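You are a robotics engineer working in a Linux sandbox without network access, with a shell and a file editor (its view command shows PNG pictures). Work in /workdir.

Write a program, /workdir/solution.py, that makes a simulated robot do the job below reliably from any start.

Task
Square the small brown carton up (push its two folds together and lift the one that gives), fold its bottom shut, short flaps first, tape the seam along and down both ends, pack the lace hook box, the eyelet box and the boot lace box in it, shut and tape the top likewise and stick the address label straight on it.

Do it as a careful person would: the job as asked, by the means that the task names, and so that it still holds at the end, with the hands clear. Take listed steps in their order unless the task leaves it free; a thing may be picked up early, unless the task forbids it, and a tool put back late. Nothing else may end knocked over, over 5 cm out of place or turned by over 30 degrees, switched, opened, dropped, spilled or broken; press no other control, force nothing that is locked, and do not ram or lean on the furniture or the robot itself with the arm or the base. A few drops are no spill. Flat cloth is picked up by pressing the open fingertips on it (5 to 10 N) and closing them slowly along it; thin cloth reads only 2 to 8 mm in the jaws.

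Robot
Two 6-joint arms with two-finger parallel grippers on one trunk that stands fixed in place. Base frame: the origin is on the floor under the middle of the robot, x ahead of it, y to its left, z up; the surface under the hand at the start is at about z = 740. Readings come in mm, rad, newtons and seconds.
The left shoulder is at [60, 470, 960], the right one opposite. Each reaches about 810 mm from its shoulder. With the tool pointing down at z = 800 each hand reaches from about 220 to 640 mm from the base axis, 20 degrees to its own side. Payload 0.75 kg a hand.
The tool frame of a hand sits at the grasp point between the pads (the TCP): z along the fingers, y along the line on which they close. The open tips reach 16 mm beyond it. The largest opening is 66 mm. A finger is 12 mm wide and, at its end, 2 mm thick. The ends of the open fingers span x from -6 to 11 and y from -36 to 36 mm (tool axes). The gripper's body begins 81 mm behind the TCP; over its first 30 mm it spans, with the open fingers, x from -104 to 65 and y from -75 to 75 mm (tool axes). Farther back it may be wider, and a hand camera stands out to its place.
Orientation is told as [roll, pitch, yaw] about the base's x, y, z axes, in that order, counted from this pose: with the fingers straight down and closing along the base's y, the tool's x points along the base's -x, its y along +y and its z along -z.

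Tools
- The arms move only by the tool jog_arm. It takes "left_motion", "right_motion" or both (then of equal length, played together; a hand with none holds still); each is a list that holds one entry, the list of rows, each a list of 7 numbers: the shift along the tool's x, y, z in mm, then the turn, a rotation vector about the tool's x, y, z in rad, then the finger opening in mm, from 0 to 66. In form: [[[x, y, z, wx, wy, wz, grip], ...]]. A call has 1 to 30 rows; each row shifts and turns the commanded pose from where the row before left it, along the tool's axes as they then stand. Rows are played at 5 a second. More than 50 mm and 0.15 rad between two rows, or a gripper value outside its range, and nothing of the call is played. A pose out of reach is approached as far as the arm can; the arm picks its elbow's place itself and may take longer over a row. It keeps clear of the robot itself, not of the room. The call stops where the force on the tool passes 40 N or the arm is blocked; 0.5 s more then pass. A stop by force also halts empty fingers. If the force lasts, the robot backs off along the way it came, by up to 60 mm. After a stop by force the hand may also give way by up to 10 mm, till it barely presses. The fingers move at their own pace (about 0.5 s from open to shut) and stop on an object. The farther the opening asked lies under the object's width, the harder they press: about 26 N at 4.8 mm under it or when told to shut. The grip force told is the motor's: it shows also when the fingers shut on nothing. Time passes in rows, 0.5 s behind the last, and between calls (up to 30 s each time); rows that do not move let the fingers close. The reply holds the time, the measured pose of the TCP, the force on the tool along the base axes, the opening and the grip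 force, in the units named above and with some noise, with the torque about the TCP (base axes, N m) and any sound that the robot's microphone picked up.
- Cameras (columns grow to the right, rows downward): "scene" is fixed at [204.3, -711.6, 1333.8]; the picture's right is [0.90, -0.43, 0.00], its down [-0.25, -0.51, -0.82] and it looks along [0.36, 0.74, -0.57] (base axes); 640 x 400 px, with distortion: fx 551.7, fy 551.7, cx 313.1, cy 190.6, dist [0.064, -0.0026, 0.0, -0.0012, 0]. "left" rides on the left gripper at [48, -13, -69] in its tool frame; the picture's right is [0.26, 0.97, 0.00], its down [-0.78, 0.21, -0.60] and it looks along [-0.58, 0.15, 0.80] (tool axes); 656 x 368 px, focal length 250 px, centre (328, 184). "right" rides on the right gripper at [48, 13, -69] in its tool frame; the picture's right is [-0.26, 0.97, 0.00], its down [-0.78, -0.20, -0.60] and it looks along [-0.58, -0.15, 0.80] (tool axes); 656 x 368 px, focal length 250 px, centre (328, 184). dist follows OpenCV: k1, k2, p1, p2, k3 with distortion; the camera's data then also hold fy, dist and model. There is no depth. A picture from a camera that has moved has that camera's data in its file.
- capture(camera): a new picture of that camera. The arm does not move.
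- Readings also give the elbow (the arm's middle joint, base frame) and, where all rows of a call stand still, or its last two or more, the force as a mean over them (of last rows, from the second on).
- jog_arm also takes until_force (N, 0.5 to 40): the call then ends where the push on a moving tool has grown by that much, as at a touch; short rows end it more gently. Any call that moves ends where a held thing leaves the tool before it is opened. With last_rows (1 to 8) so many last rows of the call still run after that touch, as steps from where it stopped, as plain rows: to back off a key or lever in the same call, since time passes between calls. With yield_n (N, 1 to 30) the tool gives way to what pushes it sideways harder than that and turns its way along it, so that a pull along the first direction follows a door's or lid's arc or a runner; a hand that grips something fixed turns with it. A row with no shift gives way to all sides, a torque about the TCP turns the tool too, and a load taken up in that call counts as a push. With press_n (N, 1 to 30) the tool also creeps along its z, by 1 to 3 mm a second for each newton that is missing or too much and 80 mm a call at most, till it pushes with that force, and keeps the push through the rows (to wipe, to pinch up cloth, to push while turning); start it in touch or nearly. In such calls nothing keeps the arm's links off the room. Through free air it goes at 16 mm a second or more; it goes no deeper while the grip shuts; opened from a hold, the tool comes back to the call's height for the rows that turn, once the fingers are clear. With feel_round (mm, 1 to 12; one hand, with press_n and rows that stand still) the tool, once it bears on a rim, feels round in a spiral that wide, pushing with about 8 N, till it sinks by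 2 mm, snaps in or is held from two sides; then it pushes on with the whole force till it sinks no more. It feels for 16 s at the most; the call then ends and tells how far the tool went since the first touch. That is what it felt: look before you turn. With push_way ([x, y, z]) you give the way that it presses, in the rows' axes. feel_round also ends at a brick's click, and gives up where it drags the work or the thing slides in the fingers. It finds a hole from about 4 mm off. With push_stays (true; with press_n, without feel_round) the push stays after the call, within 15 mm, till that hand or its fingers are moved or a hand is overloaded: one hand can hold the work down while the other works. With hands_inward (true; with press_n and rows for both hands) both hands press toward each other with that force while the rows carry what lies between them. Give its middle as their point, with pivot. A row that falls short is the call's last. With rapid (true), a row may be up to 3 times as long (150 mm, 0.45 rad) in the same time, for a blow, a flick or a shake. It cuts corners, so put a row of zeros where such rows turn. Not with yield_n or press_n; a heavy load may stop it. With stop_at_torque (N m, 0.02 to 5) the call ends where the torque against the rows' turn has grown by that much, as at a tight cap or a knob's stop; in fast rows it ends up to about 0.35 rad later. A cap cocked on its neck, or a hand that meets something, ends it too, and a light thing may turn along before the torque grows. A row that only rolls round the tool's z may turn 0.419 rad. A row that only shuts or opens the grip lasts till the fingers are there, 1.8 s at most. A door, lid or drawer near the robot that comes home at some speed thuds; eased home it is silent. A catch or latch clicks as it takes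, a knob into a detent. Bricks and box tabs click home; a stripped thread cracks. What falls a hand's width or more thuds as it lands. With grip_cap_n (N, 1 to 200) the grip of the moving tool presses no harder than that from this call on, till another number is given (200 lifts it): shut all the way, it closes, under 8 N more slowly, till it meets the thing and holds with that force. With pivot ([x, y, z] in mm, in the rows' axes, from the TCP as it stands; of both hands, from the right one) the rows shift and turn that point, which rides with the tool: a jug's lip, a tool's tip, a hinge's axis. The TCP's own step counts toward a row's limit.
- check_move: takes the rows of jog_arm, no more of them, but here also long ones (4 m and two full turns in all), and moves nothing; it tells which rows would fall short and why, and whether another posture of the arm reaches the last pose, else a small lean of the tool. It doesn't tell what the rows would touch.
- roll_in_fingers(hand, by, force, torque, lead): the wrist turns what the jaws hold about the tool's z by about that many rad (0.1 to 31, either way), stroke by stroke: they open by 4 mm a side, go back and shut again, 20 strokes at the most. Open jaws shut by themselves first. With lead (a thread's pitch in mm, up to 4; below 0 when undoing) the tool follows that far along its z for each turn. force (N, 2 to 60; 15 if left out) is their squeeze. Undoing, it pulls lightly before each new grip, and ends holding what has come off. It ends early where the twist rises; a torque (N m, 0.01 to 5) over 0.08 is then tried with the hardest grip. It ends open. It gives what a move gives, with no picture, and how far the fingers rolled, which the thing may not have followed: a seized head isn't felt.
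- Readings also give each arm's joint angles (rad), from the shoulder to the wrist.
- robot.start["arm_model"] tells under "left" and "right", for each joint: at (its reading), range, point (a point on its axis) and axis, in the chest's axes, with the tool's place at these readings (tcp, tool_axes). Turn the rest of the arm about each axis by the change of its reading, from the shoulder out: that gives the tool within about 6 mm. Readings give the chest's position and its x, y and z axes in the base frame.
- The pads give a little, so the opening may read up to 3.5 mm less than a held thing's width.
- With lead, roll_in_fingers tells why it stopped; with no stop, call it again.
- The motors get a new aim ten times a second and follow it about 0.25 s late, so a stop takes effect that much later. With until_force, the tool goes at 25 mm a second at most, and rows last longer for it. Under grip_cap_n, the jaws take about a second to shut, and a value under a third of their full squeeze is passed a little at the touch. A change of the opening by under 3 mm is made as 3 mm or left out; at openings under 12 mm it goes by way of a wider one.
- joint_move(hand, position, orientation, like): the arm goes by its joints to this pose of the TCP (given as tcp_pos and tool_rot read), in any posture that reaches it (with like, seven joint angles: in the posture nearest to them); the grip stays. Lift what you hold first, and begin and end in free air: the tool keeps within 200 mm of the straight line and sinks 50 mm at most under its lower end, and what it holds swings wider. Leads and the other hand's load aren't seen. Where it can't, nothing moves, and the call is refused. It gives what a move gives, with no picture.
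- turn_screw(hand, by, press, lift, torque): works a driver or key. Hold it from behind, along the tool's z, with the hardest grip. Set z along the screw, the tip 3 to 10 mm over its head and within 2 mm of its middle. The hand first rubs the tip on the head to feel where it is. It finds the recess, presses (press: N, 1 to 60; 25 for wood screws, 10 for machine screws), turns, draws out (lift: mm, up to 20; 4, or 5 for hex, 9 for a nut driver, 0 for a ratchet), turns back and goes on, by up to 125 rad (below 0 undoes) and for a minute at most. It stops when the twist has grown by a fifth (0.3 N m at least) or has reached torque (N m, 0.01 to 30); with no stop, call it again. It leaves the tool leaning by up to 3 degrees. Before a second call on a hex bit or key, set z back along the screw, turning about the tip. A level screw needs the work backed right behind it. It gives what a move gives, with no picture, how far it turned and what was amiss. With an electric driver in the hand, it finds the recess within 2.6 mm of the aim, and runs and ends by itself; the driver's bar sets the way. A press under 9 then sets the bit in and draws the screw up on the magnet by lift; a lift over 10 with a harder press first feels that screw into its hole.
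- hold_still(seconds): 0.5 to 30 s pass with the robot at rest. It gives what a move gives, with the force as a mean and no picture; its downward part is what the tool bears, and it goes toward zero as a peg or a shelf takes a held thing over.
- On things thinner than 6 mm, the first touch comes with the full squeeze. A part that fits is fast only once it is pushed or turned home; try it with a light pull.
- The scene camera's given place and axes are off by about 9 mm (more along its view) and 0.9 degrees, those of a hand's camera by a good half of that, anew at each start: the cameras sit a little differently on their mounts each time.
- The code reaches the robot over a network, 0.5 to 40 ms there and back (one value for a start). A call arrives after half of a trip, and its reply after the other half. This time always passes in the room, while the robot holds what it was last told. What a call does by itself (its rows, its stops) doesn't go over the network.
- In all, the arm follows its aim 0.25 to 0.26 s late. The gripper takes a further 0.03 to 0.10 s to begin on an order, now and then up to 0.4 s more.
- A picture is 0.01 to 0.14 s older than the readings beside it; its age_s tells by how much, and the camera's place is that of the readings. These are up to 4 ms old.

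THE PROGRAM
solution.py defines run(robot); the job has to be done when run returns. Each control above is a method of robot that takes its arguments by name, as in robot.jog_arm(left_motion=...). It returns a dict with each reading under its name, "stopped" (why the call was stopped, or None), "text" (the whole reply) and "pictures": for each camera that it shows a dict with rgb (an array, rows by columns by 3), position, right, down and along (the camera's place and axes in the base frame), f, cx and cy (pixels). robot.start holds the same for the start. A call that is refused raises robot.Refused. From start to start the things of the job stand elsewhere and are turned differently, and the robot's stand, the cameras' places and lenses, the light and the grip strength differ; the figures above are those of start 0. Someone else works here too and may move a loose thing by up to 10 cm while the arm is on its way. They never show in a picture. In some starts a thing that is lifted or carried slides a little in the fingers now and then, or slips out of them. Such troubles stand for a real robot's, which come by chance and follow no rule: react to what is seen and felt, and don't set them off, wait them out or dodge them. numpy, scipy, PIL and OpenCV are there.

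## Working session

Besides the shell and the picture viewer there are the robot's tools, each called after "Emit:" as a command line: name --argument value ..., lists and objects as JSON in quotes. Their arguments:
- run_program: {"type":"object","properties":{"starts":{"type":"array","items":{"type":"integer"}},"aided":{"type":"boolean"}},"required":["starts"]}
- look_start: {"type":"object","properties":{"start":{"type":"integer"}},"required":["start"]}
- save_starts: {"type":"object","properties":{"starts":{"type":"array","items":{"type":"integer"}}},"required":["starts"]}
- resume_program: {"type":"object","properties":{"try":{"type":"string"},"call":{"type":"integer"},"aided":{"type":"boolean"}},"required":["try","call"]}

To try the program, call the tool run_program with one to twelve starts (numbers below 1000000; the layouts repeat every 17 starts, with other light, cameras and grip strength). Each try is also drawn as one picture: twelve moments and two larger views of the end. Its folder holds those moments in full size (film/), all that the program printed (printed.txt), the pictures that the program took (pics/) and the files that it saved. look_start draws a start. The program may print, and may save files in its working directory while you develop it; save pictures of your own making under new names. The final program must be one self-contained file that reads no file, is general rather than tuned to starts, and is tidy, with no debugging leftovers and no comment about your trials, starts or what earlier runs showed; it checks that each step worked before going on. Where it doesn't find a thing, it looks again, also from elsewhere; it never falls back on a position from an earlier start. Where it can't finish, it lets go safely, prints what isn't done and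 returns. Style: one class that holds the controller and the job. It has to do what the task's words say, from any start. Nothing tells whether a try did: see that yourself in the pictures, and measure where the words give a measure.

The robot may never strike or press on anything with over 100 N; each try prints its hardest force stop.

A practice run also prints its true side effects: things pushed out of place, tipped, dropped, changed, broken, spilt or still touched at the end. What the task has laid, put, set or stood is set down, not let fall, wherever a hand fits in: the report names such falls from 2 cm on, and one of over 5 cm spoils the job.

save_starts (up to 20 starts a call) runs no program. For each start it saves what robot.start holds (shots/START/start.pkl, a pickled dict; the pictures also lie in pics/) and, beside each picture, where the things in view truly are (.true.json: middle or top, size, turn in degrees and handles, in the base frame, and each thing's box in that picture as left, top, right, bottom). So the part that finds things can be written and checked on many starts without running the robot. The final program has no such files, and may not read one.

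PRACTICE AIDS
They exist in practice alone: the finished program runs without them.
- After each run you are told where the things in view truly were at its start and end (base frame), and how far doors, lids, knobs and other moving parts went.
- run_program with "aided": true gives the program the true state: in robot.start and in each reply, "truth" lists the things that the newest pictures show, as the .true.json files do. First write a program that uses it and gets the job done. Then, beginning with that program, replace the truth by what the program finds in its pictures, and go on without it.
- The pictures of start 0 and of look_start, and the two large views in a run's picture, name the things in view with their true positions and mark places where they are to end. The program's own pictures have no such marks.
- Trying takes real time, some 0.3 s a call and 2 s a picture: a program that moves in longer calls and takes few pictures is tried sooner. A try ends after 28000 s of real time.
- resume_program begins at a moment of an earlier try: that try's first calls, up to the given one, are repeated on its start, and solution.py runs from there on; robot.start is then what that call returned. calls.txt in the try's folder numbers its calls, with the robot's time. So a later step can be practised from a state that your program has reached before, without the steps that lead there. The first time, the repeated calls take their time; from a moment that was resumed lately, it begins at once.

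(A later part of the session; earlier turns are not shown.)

```bash
cd /workdir && for s in 8 10; do echo "## $s"; grep '!!' runs/063_start$s/log.txt | cut -c1-900; done; for f in sq st gun fl pk lb e11 e15 e17 e19 e21 e22 e29 e30 e31 e32 bx; do echo "## $f"; cat dev/$f.py; done
```

```text
## 8
[65 179s]   !! jog_arm ["right hand out of reach, approached as far as the arm can: row 22 (row 22: the arm can't take that pose from this posture; short by 25.0 mm and 0.122 rad)"] [ 1.1 -0.8 -0.3] [8.1 1.7 3.1]
## 10
[52 134s]   !! jog_arm ["right hand out of reach, approached as far as the arm can: row 25 (row 25: the arm would meet the robot's body; short by 10.0 mm and 0.0 rad)"] [ 2.  -0.1 -0.1] [1.7 7.3 3.8]
## sq
class Flat:
    def __init__(f,s):
        c=s.T['small brown carton']; a=np.radians(c['yaw']); f.u=np.array([np.cos(a),np.sin(a),0]); f.v=np.cross(Z,f.u); f.o=np.array([*c['centre'][:2],740.])
    def P(f,uu,z,vv=0): return f.o+f.u*uu+f.v*vv+Z*z
    def L(f,uu,z,t=np.radians(44)): R=tool(f.u*np.sin(t)-Z*np.cos(t),x=-f.v); return f.P(uu,z)-R@[0,2.5,16],R
    def R(f,uu,z,t=np.radians(25),W=40): R=tool(-f.u*np.sin(t)-Z*np.cos(t),x=-f.v); return f.P(uu,z)-R@[0,-W/2,16],R
## st
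def standpath(f,c,az):
    u0,v0=f.u,f.v; u1=-np.array([np.cos(az),np.sin(az),0]); v1=np.cross(Z,u1); dy=np.arctan2(np.cross(u0,u1)[2],u0@u1)
    def hold(H,yaw,el,back=38):
        u=rz(yaw)@u0; v=rz(yaw)@v0; z=v*np.cos(el)-Z*np.sin(el); R=tool(z,x=u); return H-z*back-R[:,0]*2.5,R
    H0=f.P(0,145,-50); e0=np.radians(12); e1=np.radians(90); H1=f.P(0,235,-10); H2=np.array([*c,740.])+v1*72+Z*171
    A=[hold(H0+(H1-H0)*np.array([t,t,np.sin(min(1,t*1.6)*np.pi/2)]),0,e0+(e1-e0)*t) for t in np.linspace(0,1,20)[1:]]
    return hold(H0,0,e0,100),hold(H0,0,e0),A,hold(H2+Z*30,dy,e1),hold(H2,dy,e1)
def standup(s,c,az):
    f=Flat(s); pre,at,A,B,E=standpath(f,c,np.radians(az))
    s.swing(right=(pre[0]+Z*110,tool(f.v-Z,x=f.u)),grip=dict(right=40)); s.move(right=pre); s.move(right=at); s.settle('right'); s.fingers(right=0)
    s.play({'right':A}); s.cap('scene'); s.angles(); s.move(right=B,step=15,turn=.08); s.settle('right'); s.move(right=E,step=8); s.err('right')
    s.fingers(right=40); s.move(right=(E[0]+Z*90,E[1])); s.cap('scene'); s.angles()
class Up:
    # upright box from the truth; u left->right wall, v front->back wall
    def __init__(b,s,flip=False):
        t=s.T['small brown carton']; a=np.radians(t['yaw']); b.u=np.array([np.cos(a),np.sin(a),0]); b.v=np.cross(Z,b.u)*(-1 if flip else 1)
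        W=np.radians(s.T['left wall']['now']); b.w=b.u*np.cos(W)+b.v*np.sin(W)
        b.c=np.array(t['centre'])+b.v*1.75+b.w*70+Z*50
    def P(b,uu,vv,z=0): return b.c+b.u*uu+b.w*vv+Z*z
def foldpath(H,n,xside,a0,a1,r=56):
    # H hinge point, n inward; the outer fingertip's pad corner rides on the flap's outer face
    P=[];G=[]
    for a in np.radians(np.linspace(a0,a1,int(abs(a1-a0)/6)+2)):
        R=tool(-Z,x=xside); W=np.interp(np.degrees(a),[0,25,45,70],[3,5,10,26])
        d=n*np.sin(a)+Z*np.cos(a); o=-n*np.cos(a)+Z*np.sin(a)
        P.append((H+d*r+o*3.5+n*W/2-R@[2.5,0,16],R)); G.append(W)
    return P,G
def pusher(H,n,a,r,el,gap=0,up=1):
    # open fingertips (line along the hinge) on the outer face of a flap turned by a; n inward; el tool's angle below level
    a=np.radians(a); el=np.radians(el); d=n*np.sin(a)+Z*np.cos(a); o=-n*np.cos(a)+Z*np.sin(a)
    R=tool(n*np.cos(el)-Z*np.sin(el),x=up*(n*np.sin(el)+Z*np.cos(el))); k=R[:,0]@o
    return H+d*r+o*(3.5+gap)-R@[-2 if k>0 else 8,0,17],R
def reyaw(s,c,az,flip=False):
    b=Up(s,flip); u1=-np.array([np.cos(np.radians(az)),np.sin(np.radians(az)),0]); v1=np.cross(Z,u1)*(-1 if flip else 1)
    R=tool(-Z,x=b.u); p=b.P(0,72,40)-R[:,0]*2.5; R1=tool(-Z,x=u1); p1=np.array([*c,b.c[2]+40])+v1*72-R1[:,0]*2.5
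    s.swing(right=(p+Z*80,R),grip=dict(right=30)); s.move(right=(p,R)); s.settle('right'); s.fingers(right=0)
    s.move(right=(p+Z*25,R),step=10); s.move(right=(p1+Z*25,R1),step=15,turn=.08); s.settle('right'); s.move(right=(p1,R1),step=8)
    s.fingers(right=30); s.move(right=(p1+Z*80,R1)); s.cap('scene'); s.angles()
def twotips(b,uu,vv,z,el,yaw):
    d=rz(np.radians(yaw))@b.v; el=np.radians(el); R=tool(d*np.cos(el)-Z*np.sin(el),x=-d*np.sin(el)-Z*np.cos(el))
    return b.P(uu,vv,z)-R@[8,0,17],R
## gun
def gunframe(s):
    g=s.T['red tape gun']; return np.array(g['centre'],float),rz(np.radians(g['yaw']))
TT=np.radians(55); GR=tool([np.sin(TT),0,-np.cos(TT)],y=[0,1,0]); GP=np.array([-71,-17.5,-3.])
ROLLER=np.array([141.5,-50.5,0.])
def gunpose(c,G): return c+G@GP,G@GR
def atroller(p,G): return gunpose(np.asarray(p)-G@ROLLER,G)
def att(m,phi):
    # m: horizontal travel direction; phi: nose-down angle (deg)
    m=unit(m); f=np.radians(phi); gx=-m*np.cos(f)-Z*np.sin(f); gy=-m*np.sin(f)+Z*np.cos(f); return np.c_[gx,gy,np.cross(gx,gy)]
def gt(s): g=s.T['red tape gun']; print('    gun',g['centre'],g['yaw'],g['tilt'],g['size'],g.get('handles'))
def lookat(s,h,at,frm,x=(0,0,-1),up=0.25):
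    z=unit(np.subtract(at,frm)); R=tool(z,x=x)@ry(0.63-up)
    for back in range(0,400,10):
        p=np.array(frm)-back*z-R@[48,13*SG[h],-69]; q=ik(h,p,R,s.goal[h])
        if q is not None and q[2]>0.6: break
    s.swing(**{h:(p,R)})
def pickgun(s):
    for i in range(3):
        c,G=gunframe(s); p,R=gunpose(c,G); s.swing(right=(p+[-30,0,70],R),grip=dict(right=54),near=np.array([0,0,0,0,-1,0])); s.cap('right')
        if np.linalg.norm(gunframe(s)[0]-c)<3: break
    s.move(right=(p-G[:,0]*18+Z*10,R)); s.settle('right'); s.move(right=(p,R),step=10); s.settle('right'); s.err('right'); s.cap('right'); gt(s)
    s.fingers(right=0); s.err('right'); print(s.last['right_grasp_force'])
    s.move(right=(p+Z*100,R),step=15); s.err('right'); s.cap('right','scene'); gt(s)
from scipy.optimize import least_squares
def gtrue(s,G0=None):
    g=s.T['red tape gun']; c=np.array(g['centre'],float); d=np.array(g['handles'][0])-c; G0=s.pose('right')[1]@GR.T if G0 is None else G0
    def f(w):
        G=rot(w)@G0; y=np.radians(g['yaw'])
        return np.r_[(G@[-93.4,-17.5,0]-d)/.5,(np.degrees(np.arccos(G[2,2]))-g['tilt'])/.3,(G[1,0]*np.cos(y)-G[0,0]*np.sin(y))/(.005*np.hypot(G[0,0],G[1,0])+1e-3)]
    return c,rot(least_squares(f,np.zeros(3)).x)@G0
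def regrasp(s):
    global GR,GP
    c,G=gtrue(s); p,R=s.pose('right'); old=GR; GR=G.T@R; GP=G.T@(p-c); s.inhand=(GR,GP); print('in hand',GP,np.degrees(rv(GR@old.T)))
def loadgrasp(s):
    global GR,GP
    GR,GP=s.inhand
def putgun(s,c,G):
    p,R=gunpose(c,G); q=ik('right',p+Z*170,R,np.array([0,0,0,0,-1,0])); s.swingq(right=q)
    s.move(right=(p+Z*15,R)); s.settle('right'); s.move(right=(p,R),step=5); s.fingers(right=54); s.move(right=(p-G[:,0]*18+Z*10,R),step=10); s.move(right=(p+[-30,0,110],R)); s.cap('right'); gt(s)
## fl
def flipposes(piv,az0,c1,az1,f,lift,gap=0,N=18,D=35,sg=1):
    az=az0+(az1-az0)*f-np.radians(12)*np.sin(f*np.pi); u=-np.array([np.cos(az),np.sin(az),0]); v=np.cross(Z,u); T=rot(v*sg*np.pi*f); up=T@Z
    h=max(-(T@(u*a+Z*z))[2] for a in(-103.5,103.5) for z in(-71-D,103.5-D)); c=np.r_[piv[:2]+(np.array(c1)-piv[:2])*f,740+h+lift]
    tau=np.radians(np.interp(f,[0,.5,1],[10,0,-10])); R=tool(-v*np.cos(tau)-up*np.sin(tau),x=sg*up); k=R[:,0]@v
    el=np.radians(10); L=tool(v*np.cos(el)-Z*np.sin(el),x=-Z)
    return dict(right=(c+v*(73.5+gap)-R@[3,0,17]+v*5*abs(k),R,-v*N),left=(c-v*(73.5+gap)-L@[3,0,17]-v*.8,L,v*N))
def flip(s,c1,az1,N=18):
    b=Up(s); piv=b.P(0,0,-65); az0=np.arctan2(-b.u[1],-b.u[0]); az1=np.radians(az1)
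    def both(f,lift,gap=0,N=N): return flipposes(piv,az0,c1,az1,f,lift,gap,N)
    def look(t):
        s.cap('scene'); print(t,s.n,np.array(s.last['left_force']),np.array(s.last['right_force']),*(s.pose(h)[0]-s.aim(h)[0] for h in ('left','right'))); s.angles()
    T=both(0,0,25,0); s.swing(right=(T['right'][0]+Z*130,T['right'][1]),grip=dict(left=0,right=56),near=np.array([0,0,0,0,1,0])); s.swingq(left=ik('left',T['left'][0]+Z*90,T['left'][1],np.array([0,0,0,0,-1,0])))
    s.move(**T); s.settle('left','right')
    s.move(**both(0,0,1,0),step=8); s.move(**both(0,0),least=4); look('squeeze'); s.move(**both(0,22),step=5); look('lift')
    for f0,f1 in ((0,.12),(.12,.25),(.25,.5),(.5,.75),(.75,1)):
        T=[both(f,22) for f in np.linspace(f0,f1,int((f1-f0)*40)+2)[1:]]; s.play({h:[t[h] for t in T] for h in SG}); look(f1)
    s.move(**both(1,-1),step=4); look('down'); s.move(**both(1,-1,0,0),least=3); T=both(1,0,30,0); s.move(**T,step=10); s.move(**{h:(p+Z*150,R) for h,(p,R,F) in T.items()}); look('free')
## pk
def upright(s):
    b=Up(s,True); b.c=b.c; return b
def heading(d,th):
    th=np.radians(th); return tool(d*np.sin(th)-Z*np.cos(th),x=-d*np.cos(th)-Z*np.sin(th))
def good(s,name):
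    t=s.T[name]; a=np.radians(t['yaw']+90); d=np.array([np.cos(a),np.sin(a),0]); d*=np.sign(d[0]); return np.array(t['centre'],float),d,sorted(t['size'])
def pick(s,h,name,th,off):
    c,d,(H,W,L)=good(s,name); R=heading(d,th); p=c+d*off+Z*(H/2+4)
    s.swing(**{h:(np.r_[p[:2],980 if h=='right' else 900],R)},grip={h:66}); s.move(**{h:(p+Z*90,R)}); s.cap(h); c,d,_=good(s,name); R=heading(d,th); p=c+d*off+Z*(H/2+4)
    s.move(**{h:(p+Z*25,R)}); s.settle(h); s.move(**{h:(p,R)},step=8); s.settle(h); s.fingers(**{h:0}); s.err(h,name); F0=s.last[h+'_force'][2]
    p,R=s.pose(h); G=np.c_[d,np.cross(Z,d),Z]; held=(G.T@(p-c),G.T@R)
    s.move(**{h:(p+Z*70,R)},step=15); s.err(h); s.cap(h); print(s.T[name]['centre'],s.T[name]['tilt']); return held
def carry(held,c,d,psi=0):
    G=rot(d*np.radians(psi))@np.c_[d,np.cross(Z,d),Z]; return np.asarray(c)+G@held[0],G@held[1]
def relay(s,name,xy,az):
    held=pick(s,'left',name,20,0); H=min(s.T[name]['size']); d=rz(np.radians(az))[:,0]; p,R=carry(held,[*xy,740+H/2],d)
    s.move(left=(p+Z*80,R)); s.move(left=(p+Z*10,R)); s.settle('left'); s.move(left=(p,R),step=4); s.fingers(left=66); s.move(left=(p+Z*120,R)); s.swing(left=(np.array([330,200,950.]),R)); s.cap('scene')
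def pack(s,name,th,off,uu,vv,z,psi):
    held=pick(s,'right',name,th,off); b=upright(s); H,W,L=sorted(s.T[name]['size']); d=b.v*np.sign(b.v[1]); e=np.cross(Z,d); c=b.c*[1,1,0]; B=np.c_[d,e,Z]
    def at(uu,vv,z,psi): return carry(held,c+e*uu+d*vv+Z*(z+H/2),d,psi)
    def look(t): s.cap('right'); s.err('right',t); print('   good',B.T@(np.array(s.T[name]['centre'])-c),s.T[name]['tilt'],'box',B.T@(upright(s).c-b.c))
    p,R=s.aim('right'); s.move(right=(np.r_[p[0],min(p[1],-10),975],R)); s.move(right=at(uu/3,0,935,0)); s.settle('right'); s.move(right=at(uu/3,vv/2,870,0),step=15); s.move(right=at(uu,vv,max(z+10,810),psi),step=10); s.settle('right'); look('high')
    for dz in (12,4): s.move(right=at(uu,vv,z+dz,psi),step=5); look(dz)
    s.fingers(right=W+10); look('open'); s.move(right=at(uu,vv,810,psi),step=10); s.move(right=at(uu/3,vv/2,870,0),step=15); s.move(right=at(0,0,960,0)); look('out')
## lb
def label(s):
    t=s.T['address label']; a=np.radians(t['yaw']+90); d=np.array([np.cos(a),np.sin(a),0]); return np.array(t['centre'],float),d*np.sign(d[0])
def labelpose(c,d,diag,tilt,back=0,roll=1,inset=17,side=22):
    e=np.cross(Z,d); g=rz(np.radians(diag))@d; t=np.radians(tilt); R=tool(g*np.cos(t)-Z*np.sin(t),y=roll*Z)
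    return c+d*(-57+inset)-e*side-R@[3,0,17]-R[:,2]*back,R
## e11
def job(robot,box):
    s=C(robot,state='/workdir/runs/023_start5/a.pkl'); box.append(s)
    standup(s,(345,-190),92); s.save('a'); b=Up(s); print(b.c)
    def look(t): s.cap('scene'); print(t,s.last['time'],np.array(s.last['left_force']),np.array(s.last['right_force'])); s.angles()
    def both(a,r,el,gap=0): return dict(left=pusher(b.P(-100,0),b.u,a,r,el,gap),right=pusher(b.P(100,0),-b.u,a,r,el,gap))
    def arc(a0,a1):
        T=[both(a,np.interp(a,[0,60,135],[50,50,36]),np.interp(a,[0,60,135],[35,45,65])) for a in np.linspace(a0,a1,int(abs(a1-a0)/5)+2)]
        s.play({h:[t[h] for t in T] for h in SG})
    s.swing(**both(0,110,35,50),grip=dict(left=40,right=40)); s.move(**both(0,50,35,15)); s.settle('left','right')
    for a0,a1 in ((0,45),(45,90),(90,115),(115,135)): arc(a0,a1); look(a1)
    s.call('hold_still',seconds=30); arc(135,60); s.move(**both(30,130,45,30)); look('rel'); s.save('b')
## e15
def job(robot,box):
    s=C(robot,state='/workdir/runs/031_start5/a.pkl'); box.append(s)
    b=Up(s); print(b.c)
    def look(t):
        s.cap('scene'); print(t,s.last['time'],np.array(s.last['right_force']),s.pose('right')[0]-s.aim('right')[0]); s.angles()
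    R=tool(-Z,x=b.v)
    if ik('right',b.P(0,0),R) is None or abs(ik('right',b.P(0,0),R)[5])>1.6: R=tool(-Z,x=-b.v)
    R=R@ry(-0.12); print(R[:,0],R[:,2]); side=-unit(R[:,0]*[1,1,0])*20
    for sg in (1,-1):
        def at(a,r=45):
            a=np.radians(a); n=-sg*b.u; return b.P(100*sg,0,-3.5)+side+(n*np.sin(a)+Z*np.cos(a))*r+(-n*np.cos(a)+Z*np.sin(a))*3.5-R@[3,0,17],R
        def arc(a0,a1): s.play({'right':[at(a) for a in np.linspace(a0,a1,int(abs(a1-a0)/4)+2)]})
        s.swing(right=(at(50)[0]+Z*70,R),grip=dict(right=0)); s.move(right=at(50)); s.settle('right')
        for a0,a1 in ((50,100),(100,120),(120,135),(135,150)): arc(a0,a1); look(a1)
        s.call('hold_still',seconds=30); arc(150,70); s.move(right=(at(70)[0]+Z*90,R)); look('rel')
    s.save('a')
## e17
def job(robot,box):
    s=C(robot,state='/workdir/runs/033_start5/a.pkl'); box.append(s)
    b=Up(s); print(b.c)
    def look(t):
        s.cap('scene'); print(t,s.last['time'],np.array(s.last['left_force']),np.array(s.last['right_force']),*(s.pose(h)[0]-s.aim(h)[0] for h in ('left','right'))); s.angles()
    def both(a,c,r=50,gap=0): return dict(left=pusher(b.P(35,-70),b.v,a,r,np.interp(a,[0,90],[38,40]),gap,-1),right=pusher(b.P(-10,70),-b.v,c,r-5*c/90,np.interp(c,[0,90],[45,55]),gap))
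    def arc(a0,a1,c0,c1):
        n=int(max(abs(a1-a0),abs(c1-c0))/5)+2; T=[both(a,c) for a,c in zip(np.linspace(a0,a1,n),np.linspace(c0,c1,n))]
        s.play({h:[t[h] for t in T] for h in SG}); look((a1,c1))
    s.swing(**both(0,0,110,50),grip=dict(left=50,right=50)); s.move(**both(0,0,50,15)); s.settle('left','right')
    arc(0,35,0,35); arc(35,20,35,70); arc(20,15,70,100); arc(15,60,100,100); arc(60,98,100,100)
    b=Up(s); s.save('a')
    s.move(left=twotips(b,55,-14,-3,40,-30),step=8,turn=.06); look('yaw'); s.move(left=twotips(b,58,2,-3,40,-35),step=5); look('cross')
    p,R=s.aim('right'); s.move(right=(p+Z*90+b.v*40,R)); look('rel'); s.cap('right','left'); s.save('b')
## e19
def job(robot,box):
    s=C(robot,state='/workdir/runs/038_start5/a.pkl'); box.append(s)
    s.cap('scene'); regrasp(s); b=Up(s); m=b.u; B=np.c_[b.u,b.v,Z]; s.at['right']=GR.T@(ROLLER-GP)
    def at(a,z,f,fu=0,fz=0): return (*atroller(b.P(a,0,3.5+z),att(m,f)),b.u*fu-Z*fz)
    def look(t):
        s.cap('scene'); c,G=gtrue(s); n=Up(s)
        print(t,s.n,'roller',B.T@(c+G@ROLLER-n.P(0,0,3.5)),'axis',np.degrees(B.T@G[:,2])[[0,2]],'phi',round(np.degrees(np.arcsin(-G[2,0]))),'e',B.T@(s.pose('right')[0]-s.aim('right')[0]),'F',B.T@s.last['right_force'],'box',B.T@(n.c-b.c),round(s.T['front bottom flap']['now']),round(s.T['back bottom flap']['now']))
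    s.move(right=at(-130,-48,80),left=(*twotips(b,58,2,-1,40,-35),-Z*15)); s.settle('right'); look('off')
    s.move(right=at(-115.5,-48,80,12),step=4); s.call('hold_still',seconds=2); look('press')
    s.move(right=at(-115.5,0,78,12),step=6); look('up'); s.save('a')
    s.play({'right':[at(-103.5-12*np.cos(t),12*np.sin(t),78-6*t,12*np.cos(t),25*np.sin(t)) for t in np.radians([20,45,70,90])]}); look('corner')
    s.move(right=at(-62,12,62,0,25),step=5); look('top'); s.save('b')
    s.move(right=at(-62,60,62),step=8); look('lift')
## e21
def job(robot,box):
    s=C(robot,state='/workdir/runs/043_start5/a.pkl'); box.append(s)
    loadgrasp(s); s.at['right']=GR.T@(ROLLER-GP); b=Up(s); m=b.u; B=np.c_[b.u,b.v,Z]
    def at(a,z,f,fu=0,fz=0): return (*atroller(b.P(a,0,3.5+z),att(m,f)),b.u*fu-Z*fz)
    def look(t):
        s.cap('scene'); c,G=gtrue(s); n=Up(s)
        print(t,s.n,'roller',B.T@(c+G@ROLLER-n.P(0,0,3.5)),'axis',np.degrees(B.T@G[:,2])[[0,2]],'phi',round(np.degrees(np.arcsin(-G[2,0]))),'e',B.T@(s.pose('right')[0]-s.aim('right')[0]),'F',B.T@s.last['right_force'],'box',B.T@(n.c-b.c),round(s.T['front bottom flap']['now']),round(s.T['back bottom flap']['now']))
    p,R=s.aim('left'); s.move(left=(p+Z*15+b.u*10,R),step=10); s.move(left=(p+Z*20+b.u*10-b.v*70,R)); s.move(left=twotips(b,40,-70,25,40,0)); look('left up')
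    s.move(left=twotips(b,0,-55,20,35,0),step=15); s.move(left=(*twotips(b,0,-55,0,35,0),-Z*10),step=6); look('side'); s.cap('left')
    s.move(right=at(20,12,55,0,20),step=8); look('top'); s.cap('left'); s.move(right=at(92,12,46,0,20),step=8); look('end'); s.cap('left'); s.save('b')
    s.move(right=at(95,12,46),least=3); s.move(right=at(122,12,42),step=6); s.move(right=at(122,-8,42),step=6); s.move(right=at(115.5,-12,42,-10),least=3); look('corner')
    s.move(right=at(115.5,-50,42,-10),step=6); look('down'); s.cap('left'); s.save('c'); print([k for k in s.T if 'flap' not in k])
## e22
def job(robot,box):
    s=C(robot,state='/workdir/runs/044_start5/c.pkl'); box.append(s)
    loadgrasp(s); b=Up(s); m=b.u; B=np.c_[b.u,b.v,Z]
    def at(a,z,f,fu=0,fz=0): return (*atroller(b.P(a,0,3.5+z),att(m,f)),b.u*fu-Z*fz)
    def look(t):
        s.cap('scene'); c,G=gtrue(s); n=Up(s)
        print(t,s.n,'roller',B.T@(c+G@ROLLER-n.P(0,0,3.5)),'axis',np.degrees(B.T@G[:,2])[[0,2]],'phi',round(np.degrees(np.arcsin(-G[2,0]))),'e',B.T@(s.pose('right')[0]-s.aim('right')[0]),'F',B.T@s.last['right_force'],'box',B.T@(n.c-b.c),round(s.T['front bottom flap']['now']),round(s.T['back bottom flap']['now']))
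    for f in (50,58,66,74): s.move(right=at(115.5,-54,f,-8),step=5); look(f)
    s.save('a'); s.move(right=at(122,-70,74),step=5); look('down'); s.move(right=at(150,-60,70),step=5); look('away'); s.move(right=at(150,40,60),step=10); look('up'); s.save('b')
## e29
def job(robot,box):
    s=C(robot,state='/workdir/runs/054_start5/b.pkl'); box.append(s)
    s.swing(right=(np.array([330,-330,1020.]),heading(np.array([1,0,0.]),20)))
    relay(s,'eyelet box',(290,-50),0)
    pack(s,'eyelet box',24,18,-34,19,749,-10)
    pack(s,'boot lace box',14,22,0,0,782,0); s.cap('right'); s.save('a')
    b=upright(s)
    def look(t):
        s.cap('scene'); print(t,s.last['time'],np.array(s.last['right_force']),s.pose('right')[0]-s.aim('right')[0]); s.angles()
    R=tool(-Z,x=b.v)
    if ik('right',b.P(0,0),R) is None or abs(ik('right',b.P(0,0),R)[5])>1.6: R=tool(-Z,x=-b.v)
    R=R@ry(-0.12); print(R[:,0],R[:,2]); side=-unit(R[:,0]*[1,1,0])*20
    for sg in (1,-1):
        def at(a,r=50,gap=0):
            a=np.radians(a); n=-sg*b.u; return b.P(100*sg,0,-2)+side+(n*np.sin(a)+Z*np.cos(a))*r+(-n*np.cos(a)+Z*np.sin(a))*(3.5+gap)-R@[3,0,17],R
        def arc(a0,a1): s.play({'right':[at(a,np.interp(a,[0,45,90],[58,55,45]),np.interp(a,[0,45],[6,0])) for a in np.linspace(a0,a1,int(abs(a1-a0)/4)+2)]})
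        s.swing(right=(at(0,58,25)[0]+Z*70,R),grip=dict(right=0)); s.move(right=at(0,58,25)); s.settle('right')
        for a0,a1 in ((0,25),(25,50),(50,100),(100,125)): arc(a0,a1); look(a1)
        s.call('hold_still',seconds=5); arc(125,70); s.move(right=(at(70)[0]+Z*90,R)); look('rel')
    s.save('b')
## e30
def job(robot,box):
    s=C(robot,state='/workdir/runs/046_start5/a.pkl'); box.append(s); s.anchor()
    c,d=label(s); p,R=labelpose(c,d,40,20); g=unit(R[:,2]*[1,1,0])
    def look(t): s.cap('scene','left'); s.err('left',t); print('   ',s.T['address label'])
    s.swing(left=(p-g*40+Z*90,R),grip=dict(left=30)); s.move(left=(p-g*40,R)); s.settle('left'); s.move(left=(p,R),step=8); s.settle('left'); look('at')
    s.fingers(left=0); look('shut'); s.save('a')
    s.move(left=(p-d*15+Z*15,R),step=5); look('pull'); s.move(left=(p-d*50+Z*60,R),step=8); look('pull'); s.move(left=(p-d*50+Z*160,R),step=15); look('up'); s.save('b')
    b=Up(s); q,Q=labelpose(b.P(0,0,3.5),b.u,40,20); s.swing(left=(q+Z*90,Q)); s.settle('left'); look('over')
    lookat(s,'right',b.P(0,0,50),b.P(0,200,110),up=0.1); s.cap('right'); s.save('c')
## e31
def job(robot,box):
    s=C(robot,state='/workdir/runs/058_start5/c.pkl'); box.append(s)
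    b=Up(s); q,Q=labelpose(b.P(0,0,3.5),b.u,40,20); B=np.c_[b.u,b.v,Z]; g=unit(Q[:,2]*[1,1,0])
    lookat(s,'right',b.P(0,0,20),b.P(30,170,170),up=0.3)
    def look(t): s.cap('right'); L=s.T['address label']; print(t,B.T@(np.array(L['centre'])-b.P(0,0,3.5)),L['yaw'],L['tilt'],L['foot_top_z'],s.T['small brown carton']['yaw'],B.T@(s.pose('left')[0]-q))
    for du,z in ((16,75),(16,60),(8,40),(2,20),(0,9)): s.move(left=(q+b.u*du+Z*z,Q),step=5); look(z)
    s.save('a'); s.fingers(left=12); look('open'); s.move(left=(q+Z*10-g*25,Q),step=3); look('back');  s.move(left=(q+Z*40-g*50,Q),step=8); look('away'); s.save('b')
## e32
def job(robot,box):
    s=C(robot,state='/workdir/runs/059_start5/a.pkl'); box.append(s)
    b=Up(s); q,Q=labelpose(b.P(0,0,3.5),b.u,40,20); B=np.c_[b.u,b.v,Z]; g=unit(Q[:,2]*[1,1,0])
    def look(t): s.cap('right'); L=s.T['address label']; print(t,B.T@(np.array(L['centre'])-b.P(0,0,3.5)),L['yaw'],L['tilt'],L['foot_top_z'],s.T['small brown carton']['yaw'],B.T@(s.pose('left')[0]-q),s.last['left_force'],B.T@(Up(s).c-b.c))
    def tips(u,v,z,N=0,el=60):
        el=np.radians(el); R=tool(-b.v*np.cos(el)-Z*np.sin(el),x=-Z); return b.P(u,v,3.5+z)-R@[8,0,17],R,-Z*N
    s.move(right=tips(12,10,50),grip=dict(right=56)); s.settle('right'); s.move(right=tips(12,10,2),step=8); s.move(right=tips(12,10,0,14),least=3); look('press')
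    s.fingers(left=10); look('open')
    for k in (8,16,26,40): s.move(left=(q+Z*9-g*k,Q),step=3); look(k)
    s.move(left=(q+Z*60-g*70,Q),step=10); look('away'); s.save('a')
## bx
def squeeze(h,S,n,l,tau,depth,W=50):
    # S: point on the squeeze axis in the middle; n outward normal; l fingertip line (= tool y); tau lean about l
    z=-n*np.cos(tau)+np.cross(l,n)*np.sin(tau); R=tool(z,y=l)
    tip=np.array([2.5,0,16]); reach=8.5*abs(R[:,0]@n)
    return S+n*(depth+reach)-R@tip,R
def show(s,*names):
    for k in names or s.T:
        t=s.T[k]; print('   ',k,{a:b for a,b in t.items() if a in('centre','yaw','tilt','now','pivot','axis','top','size')})
```

```bash
cd /workdir && cat dev/ctl.py | cut -c1-260; cat dev/lay.py
```

```text
import time,pickle,cv2
np.set_printoptions(precision=1,suppress=True,linewidth=200)
BAND=np.array([.0025,.014,.008,.006,.005,.006]); SAG=np.array([0,.009,-.001,0,.003,0])
def rv(R): return Rot.from_matrix(R).as_rotvec()
def rot(w): return Rot.from_rotvec(w).as_matrix()
def unit(v): v=np.asarray(v,float); return v/np.linalg.norm(v)
def tool(z,y=None,x=None):
    z=unit(z)
    if y is None: y=np.cross(z,x)
    y=unit(y-np.dot(y,z)*z); return np.c_[np.cross(y,z),y,z]
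Z=np.array([0,0,1.]); KP=np.array([280,240,350,55,120,14.])
def slack(h,q,lag):
    P,R,a,p=chain(h,q); S,E,W=p[0],p[2],p[3]; G=np.zeros(6)
    for pt,upto,w in (((S+E)/2,2,8),((E+W)/2,3,9),(W+R[:,2]*90-R[:,0]*15,6,9)): G[:upto]-=np.cross(a,pt-p)[:upto,2]*w/1000
    return (lag*[3.3,9+1.3*abs(G[1]),8,4.4,5,3.4]-G*[0,2.8,1.4,8,2.5,0])/1000
def torque(h,q,F,at):
    J=jac(h,q); return J.T@np.r_[F,np.cross(fk(h,q)[1]@at,F)]/1000
class C:
    def __init__(s,robot,start=None,state=None):
        s.r=robot; s.last=robot.start; s.n=0; s.pics=[]; s.log=[]; s.F={h:np.zeros(3) for h in SG}; s.at={h:np.array([3,0,17.]) for h in SG}; s.weight={h:(0,np.zeros(3)) for h in SG}; s.T={}; s.truth(robot.start)
        if state: s.__dict__.update(pickle.load(open(state,'rb'))); return
        s.off={h:np.radians(KNOWN[start][h][0]) for h in SG}; s.K=KNOWN[start]
        s.cmd={h:s.read(h) for h in SG}; s.goal={h:s.q(h) for h in SG}
        s.lag={h:np.zeros(6) for h in SG}; s.bias={h:np.zeros(6) for h in SG}; s.grip={h:66. for h in SG}
    def save(s,name):
        pickle.dump({k:v for k,v in s.__dict__.items() if k not in('r','last','pics','log')},open(name+'.pkl','wb')); print('SAVED',name,'call',s.n)
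    def truth(s,r):
        for t in r.get('truth',[]): s.T[t['name'].replace('small brown carton ','')]=t
    def call(s,name,**k):
        r=getattr(s.r,name)(**k); s.n+=1; s.truth(r)
        if 'time' in r:
            s.last=r
            if hasattr(s,'cmd'): s.log.append((s.n,name,{k:v for k,v in r.items() if k not in('pictures','truth','text')},dict(s.cmd)))
            ex=[x for x in r['text'].split('\n') if not x.startswith(('left_','right_','chest','time','right joints','left joints','stops so far','Stops so far'))]
            if ex: print('  !!',s.n,[x[:230] for x in ex])
        return r
    def read(s,h): return np.array(s.last[h+'_tcp_pos']),rpy2R(s.last[h+'_tool_rot'])
    def qread(s,h):
        q=q6(s.last[h+'_joint angles']); p,R=fk(h,q); pm,Rm=s.read(h); J=jac(h,q); w=np.r_[[1/.15]*3,[1/.0005]*3]
        return q+np.linalg.lstsq(np.vstack([J*w[:,None],np.eye(6)/.002]),np.r_[np.r_[pm-p,rv(Rm@R.T)]*w,np.zeros(6)],rcond=None)[0]
    def q(s,h): return s.qread(h)+s.off[h]
    def pose(s,h): return fk(h,s.q(h))
    def aim(s,h): return fk(h,s.goal[h])
    def line(s,a,b,n):
        w=rv(b[1]@a[1].T); return [(a[0]+(np.asarray(b[0])-a[0])*i/n,rot(w*i/n)@a[1]) for i in range(1,n+1)]
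    def solve(s,h,poses,q=None):
        q=s.goal[h] if q is None else q; out=[]
        for p,R,*_ in poses:
            n=ik(h,p,R,q)
            if n is None: raise RuntimeError(f'unreachable {h} {p} {R}')
            if np.abs(n-q).max()>0.8: raise RuntimeError(f'jump {h} {p} {q} {n}')
            out.append(n); q=n
        return out
    def playq(s,Q,grip=None,F={},**k):
        G=grip if isinstance(grip,list) else None
        if grip and not G: s.grip.update(grip)
        P={h:[s.cmd[h]] for h in Q}
        for h in Q:
            for i,q in enumerate(Q[h]):
                if h in F: s.F[h]=F[h][i]
                ff=(torque(h,q,s.F[h],s.at[h])+torque(h,q,Z*s.weight[h][0],s.weight[h][1]))/KP
                s.lag[h]=np.clip(s.lag[h]+(q-s.goal[h])/0.004,-1,1); s.goal[h]=q
                P[h].append(fk(h,q-s.off[h]+slack(h,q,s.lag[h])+s.bias[h]+ff))
        rows={h:[] for h in Q}
        for i in range(1,len(next(iter(P.values())))):
            n=int(max(max(np.linalg.norm(P[h][i][0]-P[h][i-1][0])/48,np.linalg.norm(rv(P[h][i][1]@P[h][i-1][1].T))/.145) for h in Q))+1
            for h in Q:
                if G: s.grip[h]=G[i-1]
                for p,R in s.line(P[h][i-1],P[h][i],n):
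                    p0,Ra=s.cmd[h]; rows[h].append([*map(float,Ra.T@(p-p0)),*map(float,rv(Ra.T@R)),float(s.grip[h])]); s.cmd[h]=(p,R)
        for i in range(0,len(rows[h]),30):
            r=s.call('jog_arm',**{h+'_motion':[rows[h][i:i+30]] for h in rows},**k)
            if r['stopped'] or 'out of reach' in r['text']:
                for h in (SG if 'measured one' in r['text'] else rows): s.sync(h)
                if 'until_force' not in k and not s.lenient: raise RuntimeError('STOPPED '+str(r['stopped']))
                break
        return r
    lenient=False
    def sync(s,h):
        s.cmd[h]=s.read(h); s.goal[h]=s.q(h); s.lag[h]=np.zeros(6); s.bias[h]=np.zeros(6); s.F[h]=np.zeros(3)
    def play(s,P,**k): return s.playq({h:s.solve(h,P[h]) for h in P},F={h:[np.asarray(x[2],float) for x in P[h]] for h in P if len(P[h][0])>2},**k)
    def move(s,step=25,turn=0.12,grip=None,least=1,**T):
        n=int(max(max(np.linalg.norm(np.asarray(p)-s.aim(h)[0])/step,np.linalg.norm(rv(R@s.aim(h)[1].T))/turn) for h,(p,R,*_) in T.items()))+least
        return s.play({h:[(*x,s.F[h]+((T[h][2] if len(T[h])>2 else 0)-s.F[h])*(i+1)/n) for i,x in enumerate(s.line(s.aim(h),T[h],n))] for h in T},grip=grip)
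    def swing(s,grip=None,near=None,**T):
        q={h:ik(h,*T[h],s.goal[h] if near is None else near) for h in T}
        for h in q:
            if q[h] is None: raise RuntimeError(f'unreachable {h} {T[h]}')
        return s.swingq(grip,**q)
    def swingq(s,grip=None,**q):
        W={}
        for h in q:
            a,b=s.goal[h],q[h]; W[h]=[a,b]
            if a[4]*b[4]<0:
                t0,t1=np.clip(sorted([(.3-a[4])/(b[4]-a[4]),(-.3-a[4])/(b[4]-a[4])]),0,1); f=t0/(t0+1-t1+1e-9); m=[a+(b-a)*t0,a+(b-a)*t1]
                for x in m: x[[0,1,2,3,5]]=(a+(b-a)*f)[[0,1,2,3,5]]
                W[h]=[a,*m,b]
        L={h:np.r_[0,np.cumsum(np.abs(np.diff(W[h],axis=0)/[.07,.07,.07,.12,.12,.14]).max(1))] for h in q}
        n=int(max(l[-1] for l in L.values()))+1
        return s.playq({h:[np.array([np.interp(L[h][-1]*i/n,L[h],np.array(W[h])[:,j]) for j in range(6)]) for i in range(1,n+1)] for h in q},grip=grip)
    def jump(s,h,p,R,near=None):
        q=ik(h,p,R,near)
        if q is None: raise RuntimeError(f'unreachable {h} {p} {R}')
        s.lag[h]=np.clip((q-s.goal[h])/0.004,-1,1); s.goal[h]=q; s.bias[h]=np.zeros(6); qc=q-s.off[h]+slack(h,q,s.lag[h]); s.cmd[h]=fk(h,qc)
        return s.call('joint_move',hand=h,position=[float(v) for v in s.cmd[h][0]],orientation=[float(v) for v in R2rpy(s.cmd[h][1])],like=q7(qc))
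    def anchor(s):
        for h in SG: p,R=s.aim(h); s.jump(h,p+Z*10,R,s.goal[h])
    def fingers(s,rows=4,k={},**g): return s.playq({h:[s.goal[h]]*rows for h in g},grip=g,**k)
    def settle(s,*hs,n=2,tol=1.5):
        for _ in range(n):
            todo=[h for h in hs if np.linalg.norm(s.pose(h)[0]-s.aim(h)[0])>tol or np.linalg.norm(rv(s.pose(h)[1]@s.aim(h)[1].T))>0.015]
            if not todo: break
            for h in todo:
                e=s.goal[h]-s.q(h); big=np.abs(e)>0.0015; s.bias[h]=s.bias[h]+e*big*0.8; s.lag[h]=np.where(big&(e*s.lag[h]<0.9*np.abs(e)),s.lag[h]+(np.sign(e)-s.lag[h])*0.7,s.lag[h])
            s.playq({h:[s.goal[h]] for h in todo})
    def err(s,h,tag=''):
        p,R=s.pose(h); a,A=s.aim(h)
        print(f'{tag} n{s.n} t{s.last["time"]} {h[0]} at',p,'e',p-a,np.degrees(rv(R@A.T)),'dq',np.round((s.q(h)-s.goal[h])*1000).astype(int),'F',np.array(s.last[h+'_force']),'w',s.last[h+'_width'])
    def cap(s,*cams):
        for c in cams:
            r=s.call('capture',camera=c); pic=r['pictures'][c]
            if c in SG:
                p,R=s.read(c); off,dc,dr=s.K[c]; cc=R.T@(pic['position']-p); Rc=R.T@np.c_[pic['right'],pic['down'],pic['along']]; p,R=s.pose(c)
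                cam=(p+R@(cc+dc),R@rot(np.radians(dr))@Rc,pic['f'])
            else: cam=(pic['position'],np.c_[pic['right'],pic['down'],pic['along']],pic['f'])
            s.pics.append(dict(n=s.n,name=c,rgb=pic['rgb'],cam=cam,pose={h:s.pose(h) for h in SG},T=dict(s.T)))
    def angles(s):
        print('    W',s.T.get('left wall',{}).get('now'),{k.replace(' flap','').replace(' bottom','B').replace(' top','T'):round(v['now']) for k,v in s.T.items() if 'flap' in k and abs(v['now'])>1},*(s.T['small brown carton'][k] for k in ('centre','yaw','tilt'
    def dump(s): pickle.dump(s.pics,open('pics.pkl','wb')); pickle.dump(s.log,open('log.pkl','wb'))
def run(robot):
    box=[]
    try: job(robot,box)
    except RuntimeError as e: print('ERR',e)
    finally:
        if box: box[0].dump()
import json,glob,pickle
L={}
for i in range(17):
    T={}
    for f in glob.glob(f'/workdir/shots/{i}/pics/*.true.json')+glob.glob(f'/workdir/shots/{i}/*.true.json'):
        d=json.load(open(f))
        for t in (d if isinstance(d,list) else d.get('things',[])): T[t['name'].replace('small brown carton ','')]=t
    L[i]=T
if __name__=='__main__':
    for i,T in L.items():
        print(i,' | '.join(f"{k[:5]} {T[k]['centre'][0]:.0f},{T[k]['centre'][1]:.0f},{T[k]['yaw']:.0f}" if k in T else k[:5]+' -' for k in ('small brown carton','goods board','lace hook box','eyelet box','boot lace box','label feeder','red tape gun')))
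    print({k for T in L.values() for k in T})
```

```bash
cd /workdir && python3 dev/lay.py; for f in e6 e7 e8 e9 e18 e20 reach3; do echo "## $f"; cat dev/$f.py | cut -c1-300; done
```

```text
0 small 475,-49,-81 | goods 344,239,86 | lace  338,154,86 | eyele 344,241,86 | boot  351,325,86 | label 539,206,-82 | red t -
1 small 367,-154,-81 | goods 346,185,-95 | lace  353,270,-95 | eyele 346,183,-95 | boot  338,99,-95 | label 531,174,-81 | red t -
2 small 422,-148,-95 | goods 365,217,98 | lace  377,133,98 | eyele 365,219,98 | boot  353,303,98 | label 541,87,-82 | red t -
3 small 440,-278,-76 | goods 324,207,88 | lace  321,122,88 | eyele 324,209,88 | boot  326,293,88 | label 558,33,-90 | red t -
4 small 396,-182,-97 | goods 307,98,83 | lace  296,14,83 | eyele 308,100,83 | boot  318,183,83 | label 489,104,-105 | red t -
5 small 405,-157,-93 | goods - | lace  316,203,-86 | eyele 321,117,-86 | boot  327,33,-86 | label - | red t -
6 small 361,-193,-65 | goods 386,282,-85 | lace  379,367,-85 | eyele 386,280,-85 | boot  393,196,-85 | label 560,169,-88 | red t -
7 small 440,-61,-93 | goods 327,233,-87 | lace  322,318,-87 | eyele 327,231,-87 | boot  331,147,-87 | label - | red t -
8 small 395,-104,-88 | goods 327,245,-94 | lace  332,330,-94 | eyele 327,243,-94 | boot  322,160,-94 | label 502,159,-108 | red t -
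9 small 448,-231,-125 | goods 327,222,91 | lace  329,137,91 | eyele 327,224,91 | boot  324,308,91 | label 545,160,-110 | red t -
10 small 380,-164,-114 | goods 328,112,-91 | lace  329,197,-91 | eyele 328,110,-91 | boot  327,26,-91 | label 490,201,-79 | red t -
11 small 418,-100,-90 | goods 374,202,87 | lace  369,117,87 | eyele 374,204,86 | boot  379,288,86 | label 548,220,-90 | red t -
12 small 468,-200,-90 | goods 393,135,-90 | lace  393,220,-90 | eyele 393,133,-90 | boot  393,49,-90 | label 598,120,-90 | red t -
13 small 395,-118,-76 | goods 344,166,-89 | lace  342,251,-89 | eyele 344,164,-89 | boot  345,80,-89 | label 498,232,-94 | red t -
14 small 426,-173,-108 | goods 328,106,91 | lace  329,21,91 | eyele 328,108,91 | boot  327,192,91 | label 548,162,-82 | red t -
15 small 452,-219,-62 | goods 385,229,-87 | lace  380,314,-87 | eyele 385,227,-87 | boot  389,144,-87 | label 558,77,-79 | red t -
16 small 407,-247,-100 | goods 385,16,-77 | lace  366,99,-77 | eyele 385,14,-77 | boot  404,-68,-77 | label - | red t -
{'left bottom flap', 'goods board', 'right top flap', 'left wall', 'label feeder', 'front bottom flap', 'left top flap', 'front top flap', 'inside', 'right bottom flap', 'back top flap', 'right wall', 'lace hook box', 'boot lace box', 'back wall', 'address label', 'back bottom flap', 'small brown carton', 'eyelet box'}
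## e6
def job(robot,box):
    s=C(robot,5); box.append(s)
    c=s.T['small brown carton']; a=np.radians(c['yaw']); u=np.array([np.cos(a),np.sin(a),0]); v=np.cross(Z,u); o=np.array([*c['centre'][:2],740.])
    def P(uu,z,vv=0): return o+u*uu+v*vv+Z*z
    s.swing(right=(P(240,150,-50),deg(0,0,0)),left=(P(-100,150,-50),deg(-20,0,0)))
    for h,uu,sg in (('right',240,1),('left',-100,-1)):
        for zt,y,d in ((v*0.55-Z,u,(sg*4,18,-135)),(-u*sg*.7-Z,v*sg,(sg*25,18,-50))):
            R=tool(zt,y=y)
            if R[2,0]>0: R=R@rz(np.pi)
            try:
                s.swing(**{h:(P(uu+d[0],d[1]+60,d[2]),R)}); s.move(**{h:(P(uu+d[0],d[1]+6,d[2]),R)}); s.cap(h); s.move(**{h:(P(uu+d[0],d[1]+80,d[2]),R)})
            except RuntimeError as e: print(e)
## e7
def job(robot,box):
    s=C(robot,state='/workdir/runs/023_start5/a.pkl'); box.append(s)
    f=Flat(s); u,v=f.u,f.v; S=f.P(0,112)
    def both(S,th,tau,d):
        Rb=rot(-u*th); l=-Rb@v
        return dict(left=squeeze('left',S,-u,l,tau,d),right=squeeze('right',S,u,-l,tau,d))
    t0=np.radians(30)
    T=both(S+Z*90,0,t0,130)
    s.swing(**T,grip=dict(left=50,right=50)); s.move(**both(S,0,t0,115)); s.settle('left','right'); s.err('left'); s.err('right')
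    s.move(**both(S,0,t0,94),step=7); s.err('left'); s.err('right'); s.cap('scene'); s.angles()
    P={'left':[],'right':[]}
    for i in range(1,4):
        for h,p in both(S+Z*8*i,0,t0,94).items(): P[h].append(p)
    s.play(P); s.err('left'); s.err('right'); s.cap('scene'); s.angles()
    for a,b in ((0,45),(45,90)):
        P={'left':[],'right':[]}
        for th in np.radians(np.linspace(a,b,10)[1:]):
            Sn=f.P(0,120*np.sin(th)+112*np.cos(th)+24,25*th/1.57)
            for h,p in both(Sn,th,t0*(1-th/1.571),94).items(): P[h].append(p)
        s.play(P); s.err('left'); s.err('right'); s.cap('scene'); s.angles()
    Sn=f.P(0,121,25); s.move(**both(Sn,np.pi/2,0,94),step=6); s.err('left'); s.err('right'); s.cap('scene'); s.angles()
    s.move(**both(Sn,np.pi/2,0,125),step=8); s.move(**both(Sn+Z*130,np.pi/2,0,160)); s.cap('scene'); s.angles(); show(s); s.save('a')
## e8
def job(robot,box):
    s=C(robot,state='/workdir/runs/023_start5/a.pkl'); box.append(s)
    f=Flat(s); u,v=f.u,f.v
    def tip(p,el): 
        R=tool(v*np.cos(np.radians(el))-Z*np.sin(np.radians(el)),y=-u); return p-R@[2.5,0,16],R
    H=f.P(20,145,-51)
    def at(a,r=50): a=np.radians(a); return H-v*r*np.cos(a)-Z*r*np.sin(a)
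    def look(t): s.cap('scene'); print(t,s.last['time'],np.array(s.last['right_force'])); s.angles()
    def arc(a,b,e0,e1,r=50):
        n=int(abs(b-a)/6)+2; s.play({'right':[tip(at(x,r),e) for x,e in zip(np.linspace(a,b,n),np.linspace(e0,e1,n))]})
    s.swing(right=tip(at(-60,110),45),grip=dict(right=0)); s.move(right=tip(at(-25),45)); arc(-25,80,45,20); look('in90')
    arc(80,20,20,30); look('rel'); arc(20,80,30,20); s.call('hold_still',seconds=30); look('held'); arc(80,20,20,30); look('rel'); s.call('hold_still',seconds=20); look('later')
    arc(20,130,30,12); look('in140'); s.call('hold_still',seconds=30); arc(130,50,12,25); look('rel'); s.save('a')
## e9
def standpath(f,c,az,sg):
    u0,v0=f.u,f.v; u1=-np.array([np.cos(az),np.sin(az),0]); v1=np.cross(Z,u1); dy=np.arctan2(np.cross(u0,u1)[2],u0@u1)
    def hold(H,yaw,el,back=38):
        u=rz(yaw)@u0; v=rz(yaw)@v0; z=v*np.cos(el)-Z*np.sin(el); R=tool(z,x=sg*u); return H-z*back-R[:,0]*2.5,R
    H0=f.P(0,145,-50); c=np.array([*c,740.]); piv=c-v1*72; H1=piv+v1*-15+Z*240
    e0=np.radians(15); e1=np.radians(90)
    A=[hold(H0+(H1-H0)*np.array([t*t,t*t,np.sin(t*np.pi/2)]),dy*t*t,e0+(e1-e0)*t) for t in np.linspace(0,1,26)[1:]]
    B=[hold(piv+v1*(144-1.15*(144-223*np.sin(a)))+Z*(223*np.cos(a)+1),dy,e1) for a in np.radians(np.linspace(4,40.2,14))]
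    return hold(H0,0,e0,100),hold(H0,0,e0),A,B
def job(robot,box):
    s=C(robot,state='/workdir/runs/023_start5/a.pkl'); box.append(s)
    f=Flat(s); pre,at,A,B=standpath(f,(370,-270),np.radians(35),1)
    s.swing(right=(pre[0]+Z*110,tool(f.v-Z,x=f.u)),grip=dict(right=40)); s.move(right=pre); s.move(right=at); s.settle('right'); s.err('right'); s.fingers(right=0); s.err('right'); s.cap('scene'); s.angles()
    for P in (A[:12],A[12:],B[:7],B[7:]):
        s.play({'right':P}); s.err('right'); s.cap('scene'); s.angles()
    s.fingers(right=40); s.move(right=(B[-1][0]+Z*90,B[-1][1])); s.cap('scene'); s.angles(); show(s,'small brown carton','back wall','left wall'); s.save('a')
## e18
def job(robot,box):
    s=C(robot,state='/workdir/runs/036_start5/b.pkl'); box.append(s)
    s.swing(right=(np.array([380,-480,1000.]),deg(0,0,0)))
    pickgun(s); b=Up(s); m=b.u
    def at(a,z,f): return atroller(b.P(a,0,3.5+z),att(m,f))
    p,R=s.aim('right'); s.move(right=(p+Z*100,R))
    q=ik('right',*atroller(b.P(-60,160,40),att(m,70))); q0=s.goal['right']; s.swingq(right=np.r_[q0[0],q[1:3],q0[3],-0.3,q0[5]]); s.swingq(right=q)
    s.move(right=atroller(b.P(-140,100,0),att(m,75))); s.move(right=at(-135,-45,78)); s.settle('right'); s.save('a')
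    def look(t): s.cap('scene'); s.err('right',t); s.angles()
    look('off'); gt(s); print('expect',b.P(-135,0,3.5-45)-att(m,78)@ROLLER)
    s.move(right=at(-108,-45,78),step=6); look('press')
    s.move(right=at(-108,0,76),step=6); look('up')
    s.play({'right':[at(-103.5-6*np.cos(t),6*np.sin(t),76-3*t) for t in np.radians([20,45,70,90])]}); look('corner')
    s.move(right=at(-60,6,66),step=6); look('top'); s.move(right=at(-20,6,62),step=6); look('top'); s.save('b')
## e20
def job(robot,box):
    s=C(robot,5); box.append(s); s.lenient=True
    for p,r,w in (([330,-420],(0,0,0),0),([420,-400],(0,-40,0),0),([380,-420],(35,-20,0),0),([380,-400],(-35,-10,0),0),([330,-410],(30,0,0),66),([340,-400],(-25,-35,0),66)):
        R=deg(*r); tips=[R@[x,y,17] for x in (-2,8) for y in (-w/2-2.5,w/2+2.5)]; t=min(tips,key=lambda t:t[2]); p=np.array([*p,740])-t
        s.swing(right=(p+Z*50,R),grip=dict(right=w)); s.move(right=(p+Z*6,R)); s.settle('right')
        for z in (2,-3,-7,-11,-15): s.move(right=(p+Z*z,R)); s.call('hold_still',seconds=0.6); s.log[-1][2]['tip']=t; s.log[-1][2]['goal']=s.goal['right']-s.off['right']
        s.move(right=(p+Z*60,R))
## reach3
for f in ('kin_inc','known','ctl','st','gun'): exec(open(f'/workdir/dev/{f}.py').read())
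class B:
    def __init__(b,x,y,az,z): a=np.radians(az); b.u=-np.array([np.cos(a),np.sin(a),0]); b.v=np.cross(Z,b.u); b.c=np.array([x,y,z])
    def P(b,u,v,z=0): return b.c+b.u*u+b.v*v+Z*z
KEY=np.array([(-130,-48,78),(-115,0,76),(-110,18,74),(-95,12,68),(-62,12,62),(20,12,55),(92,12,46),(122,12,42),(122,-8,42),(115,-50,42),(115,-54,52),(140,-54,55)])
def marg(h,P):
    best=(-99,'')
    for near in ([0,0,0,0,1,0],[0,0,0,0,-1,0]):
        q=np.array(near,float); Q=[]; D=[]
        for p,R in P:
            q=ik(h,p,R,q)
            if q is None: break
            Q.append(q); w=p-R[:,2]*200; D.append((np.linalg.norm(w-shoulder(h)),np.hypot(max(w[0]-150,0),max(w[2]-833,0))))
        if q is None: continue
        Q=np.array(Q); D=np.array(D)
        if len(Q)>1 and np.abs(np.diff(Q,axis=0)).max()>.35: continue
        m={'lim':np.degrees(min((Q-LO)[:,[0,1,3,4,5]].min(),(HI-Q)[:,[0,1,3,4,5]].min()))*3,'far':597-D[:,0].max(),'near':D[:,0].min()-190,'base':D[:,1].min()-60}
        k=min(m,key=m.get)
        if m[k]>best[0]: best=(m[k],k)
    return best
def tape(b,TT):
    t=np.radians(TT); GR=tool([np.sin(t),0,-np.cos(t)],y=[0,1,0])@ry(-0.09*0); P=[]
    for s in np.linspace(0,len(KEY)-1,45):
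        a,z,f=[np.interp(s,range(len(KEY)),KEY[:,j]) for j in range(3)]; G=att(b.u,f); c=b.P(a,0,z)-G@ROLLER; P.append((c+G@GP,G@GR))
    return marg('right',P)
if __name__=='__main__':
  for TT in (60,45,30):
    for z in (914.5,847):
        print('TT',TT,'z',z)
        for x,y in ((340,-190),(370,-190),(400,-190),(370,-220),(400,-220),(370,-245)):
            print('  ',x,y,' '.join('%3d:%4.0f%-4s'%(az,*tape(B(x,y,az,z),TT)) for az in (10,20,30,40,50,60,70,80)))
```

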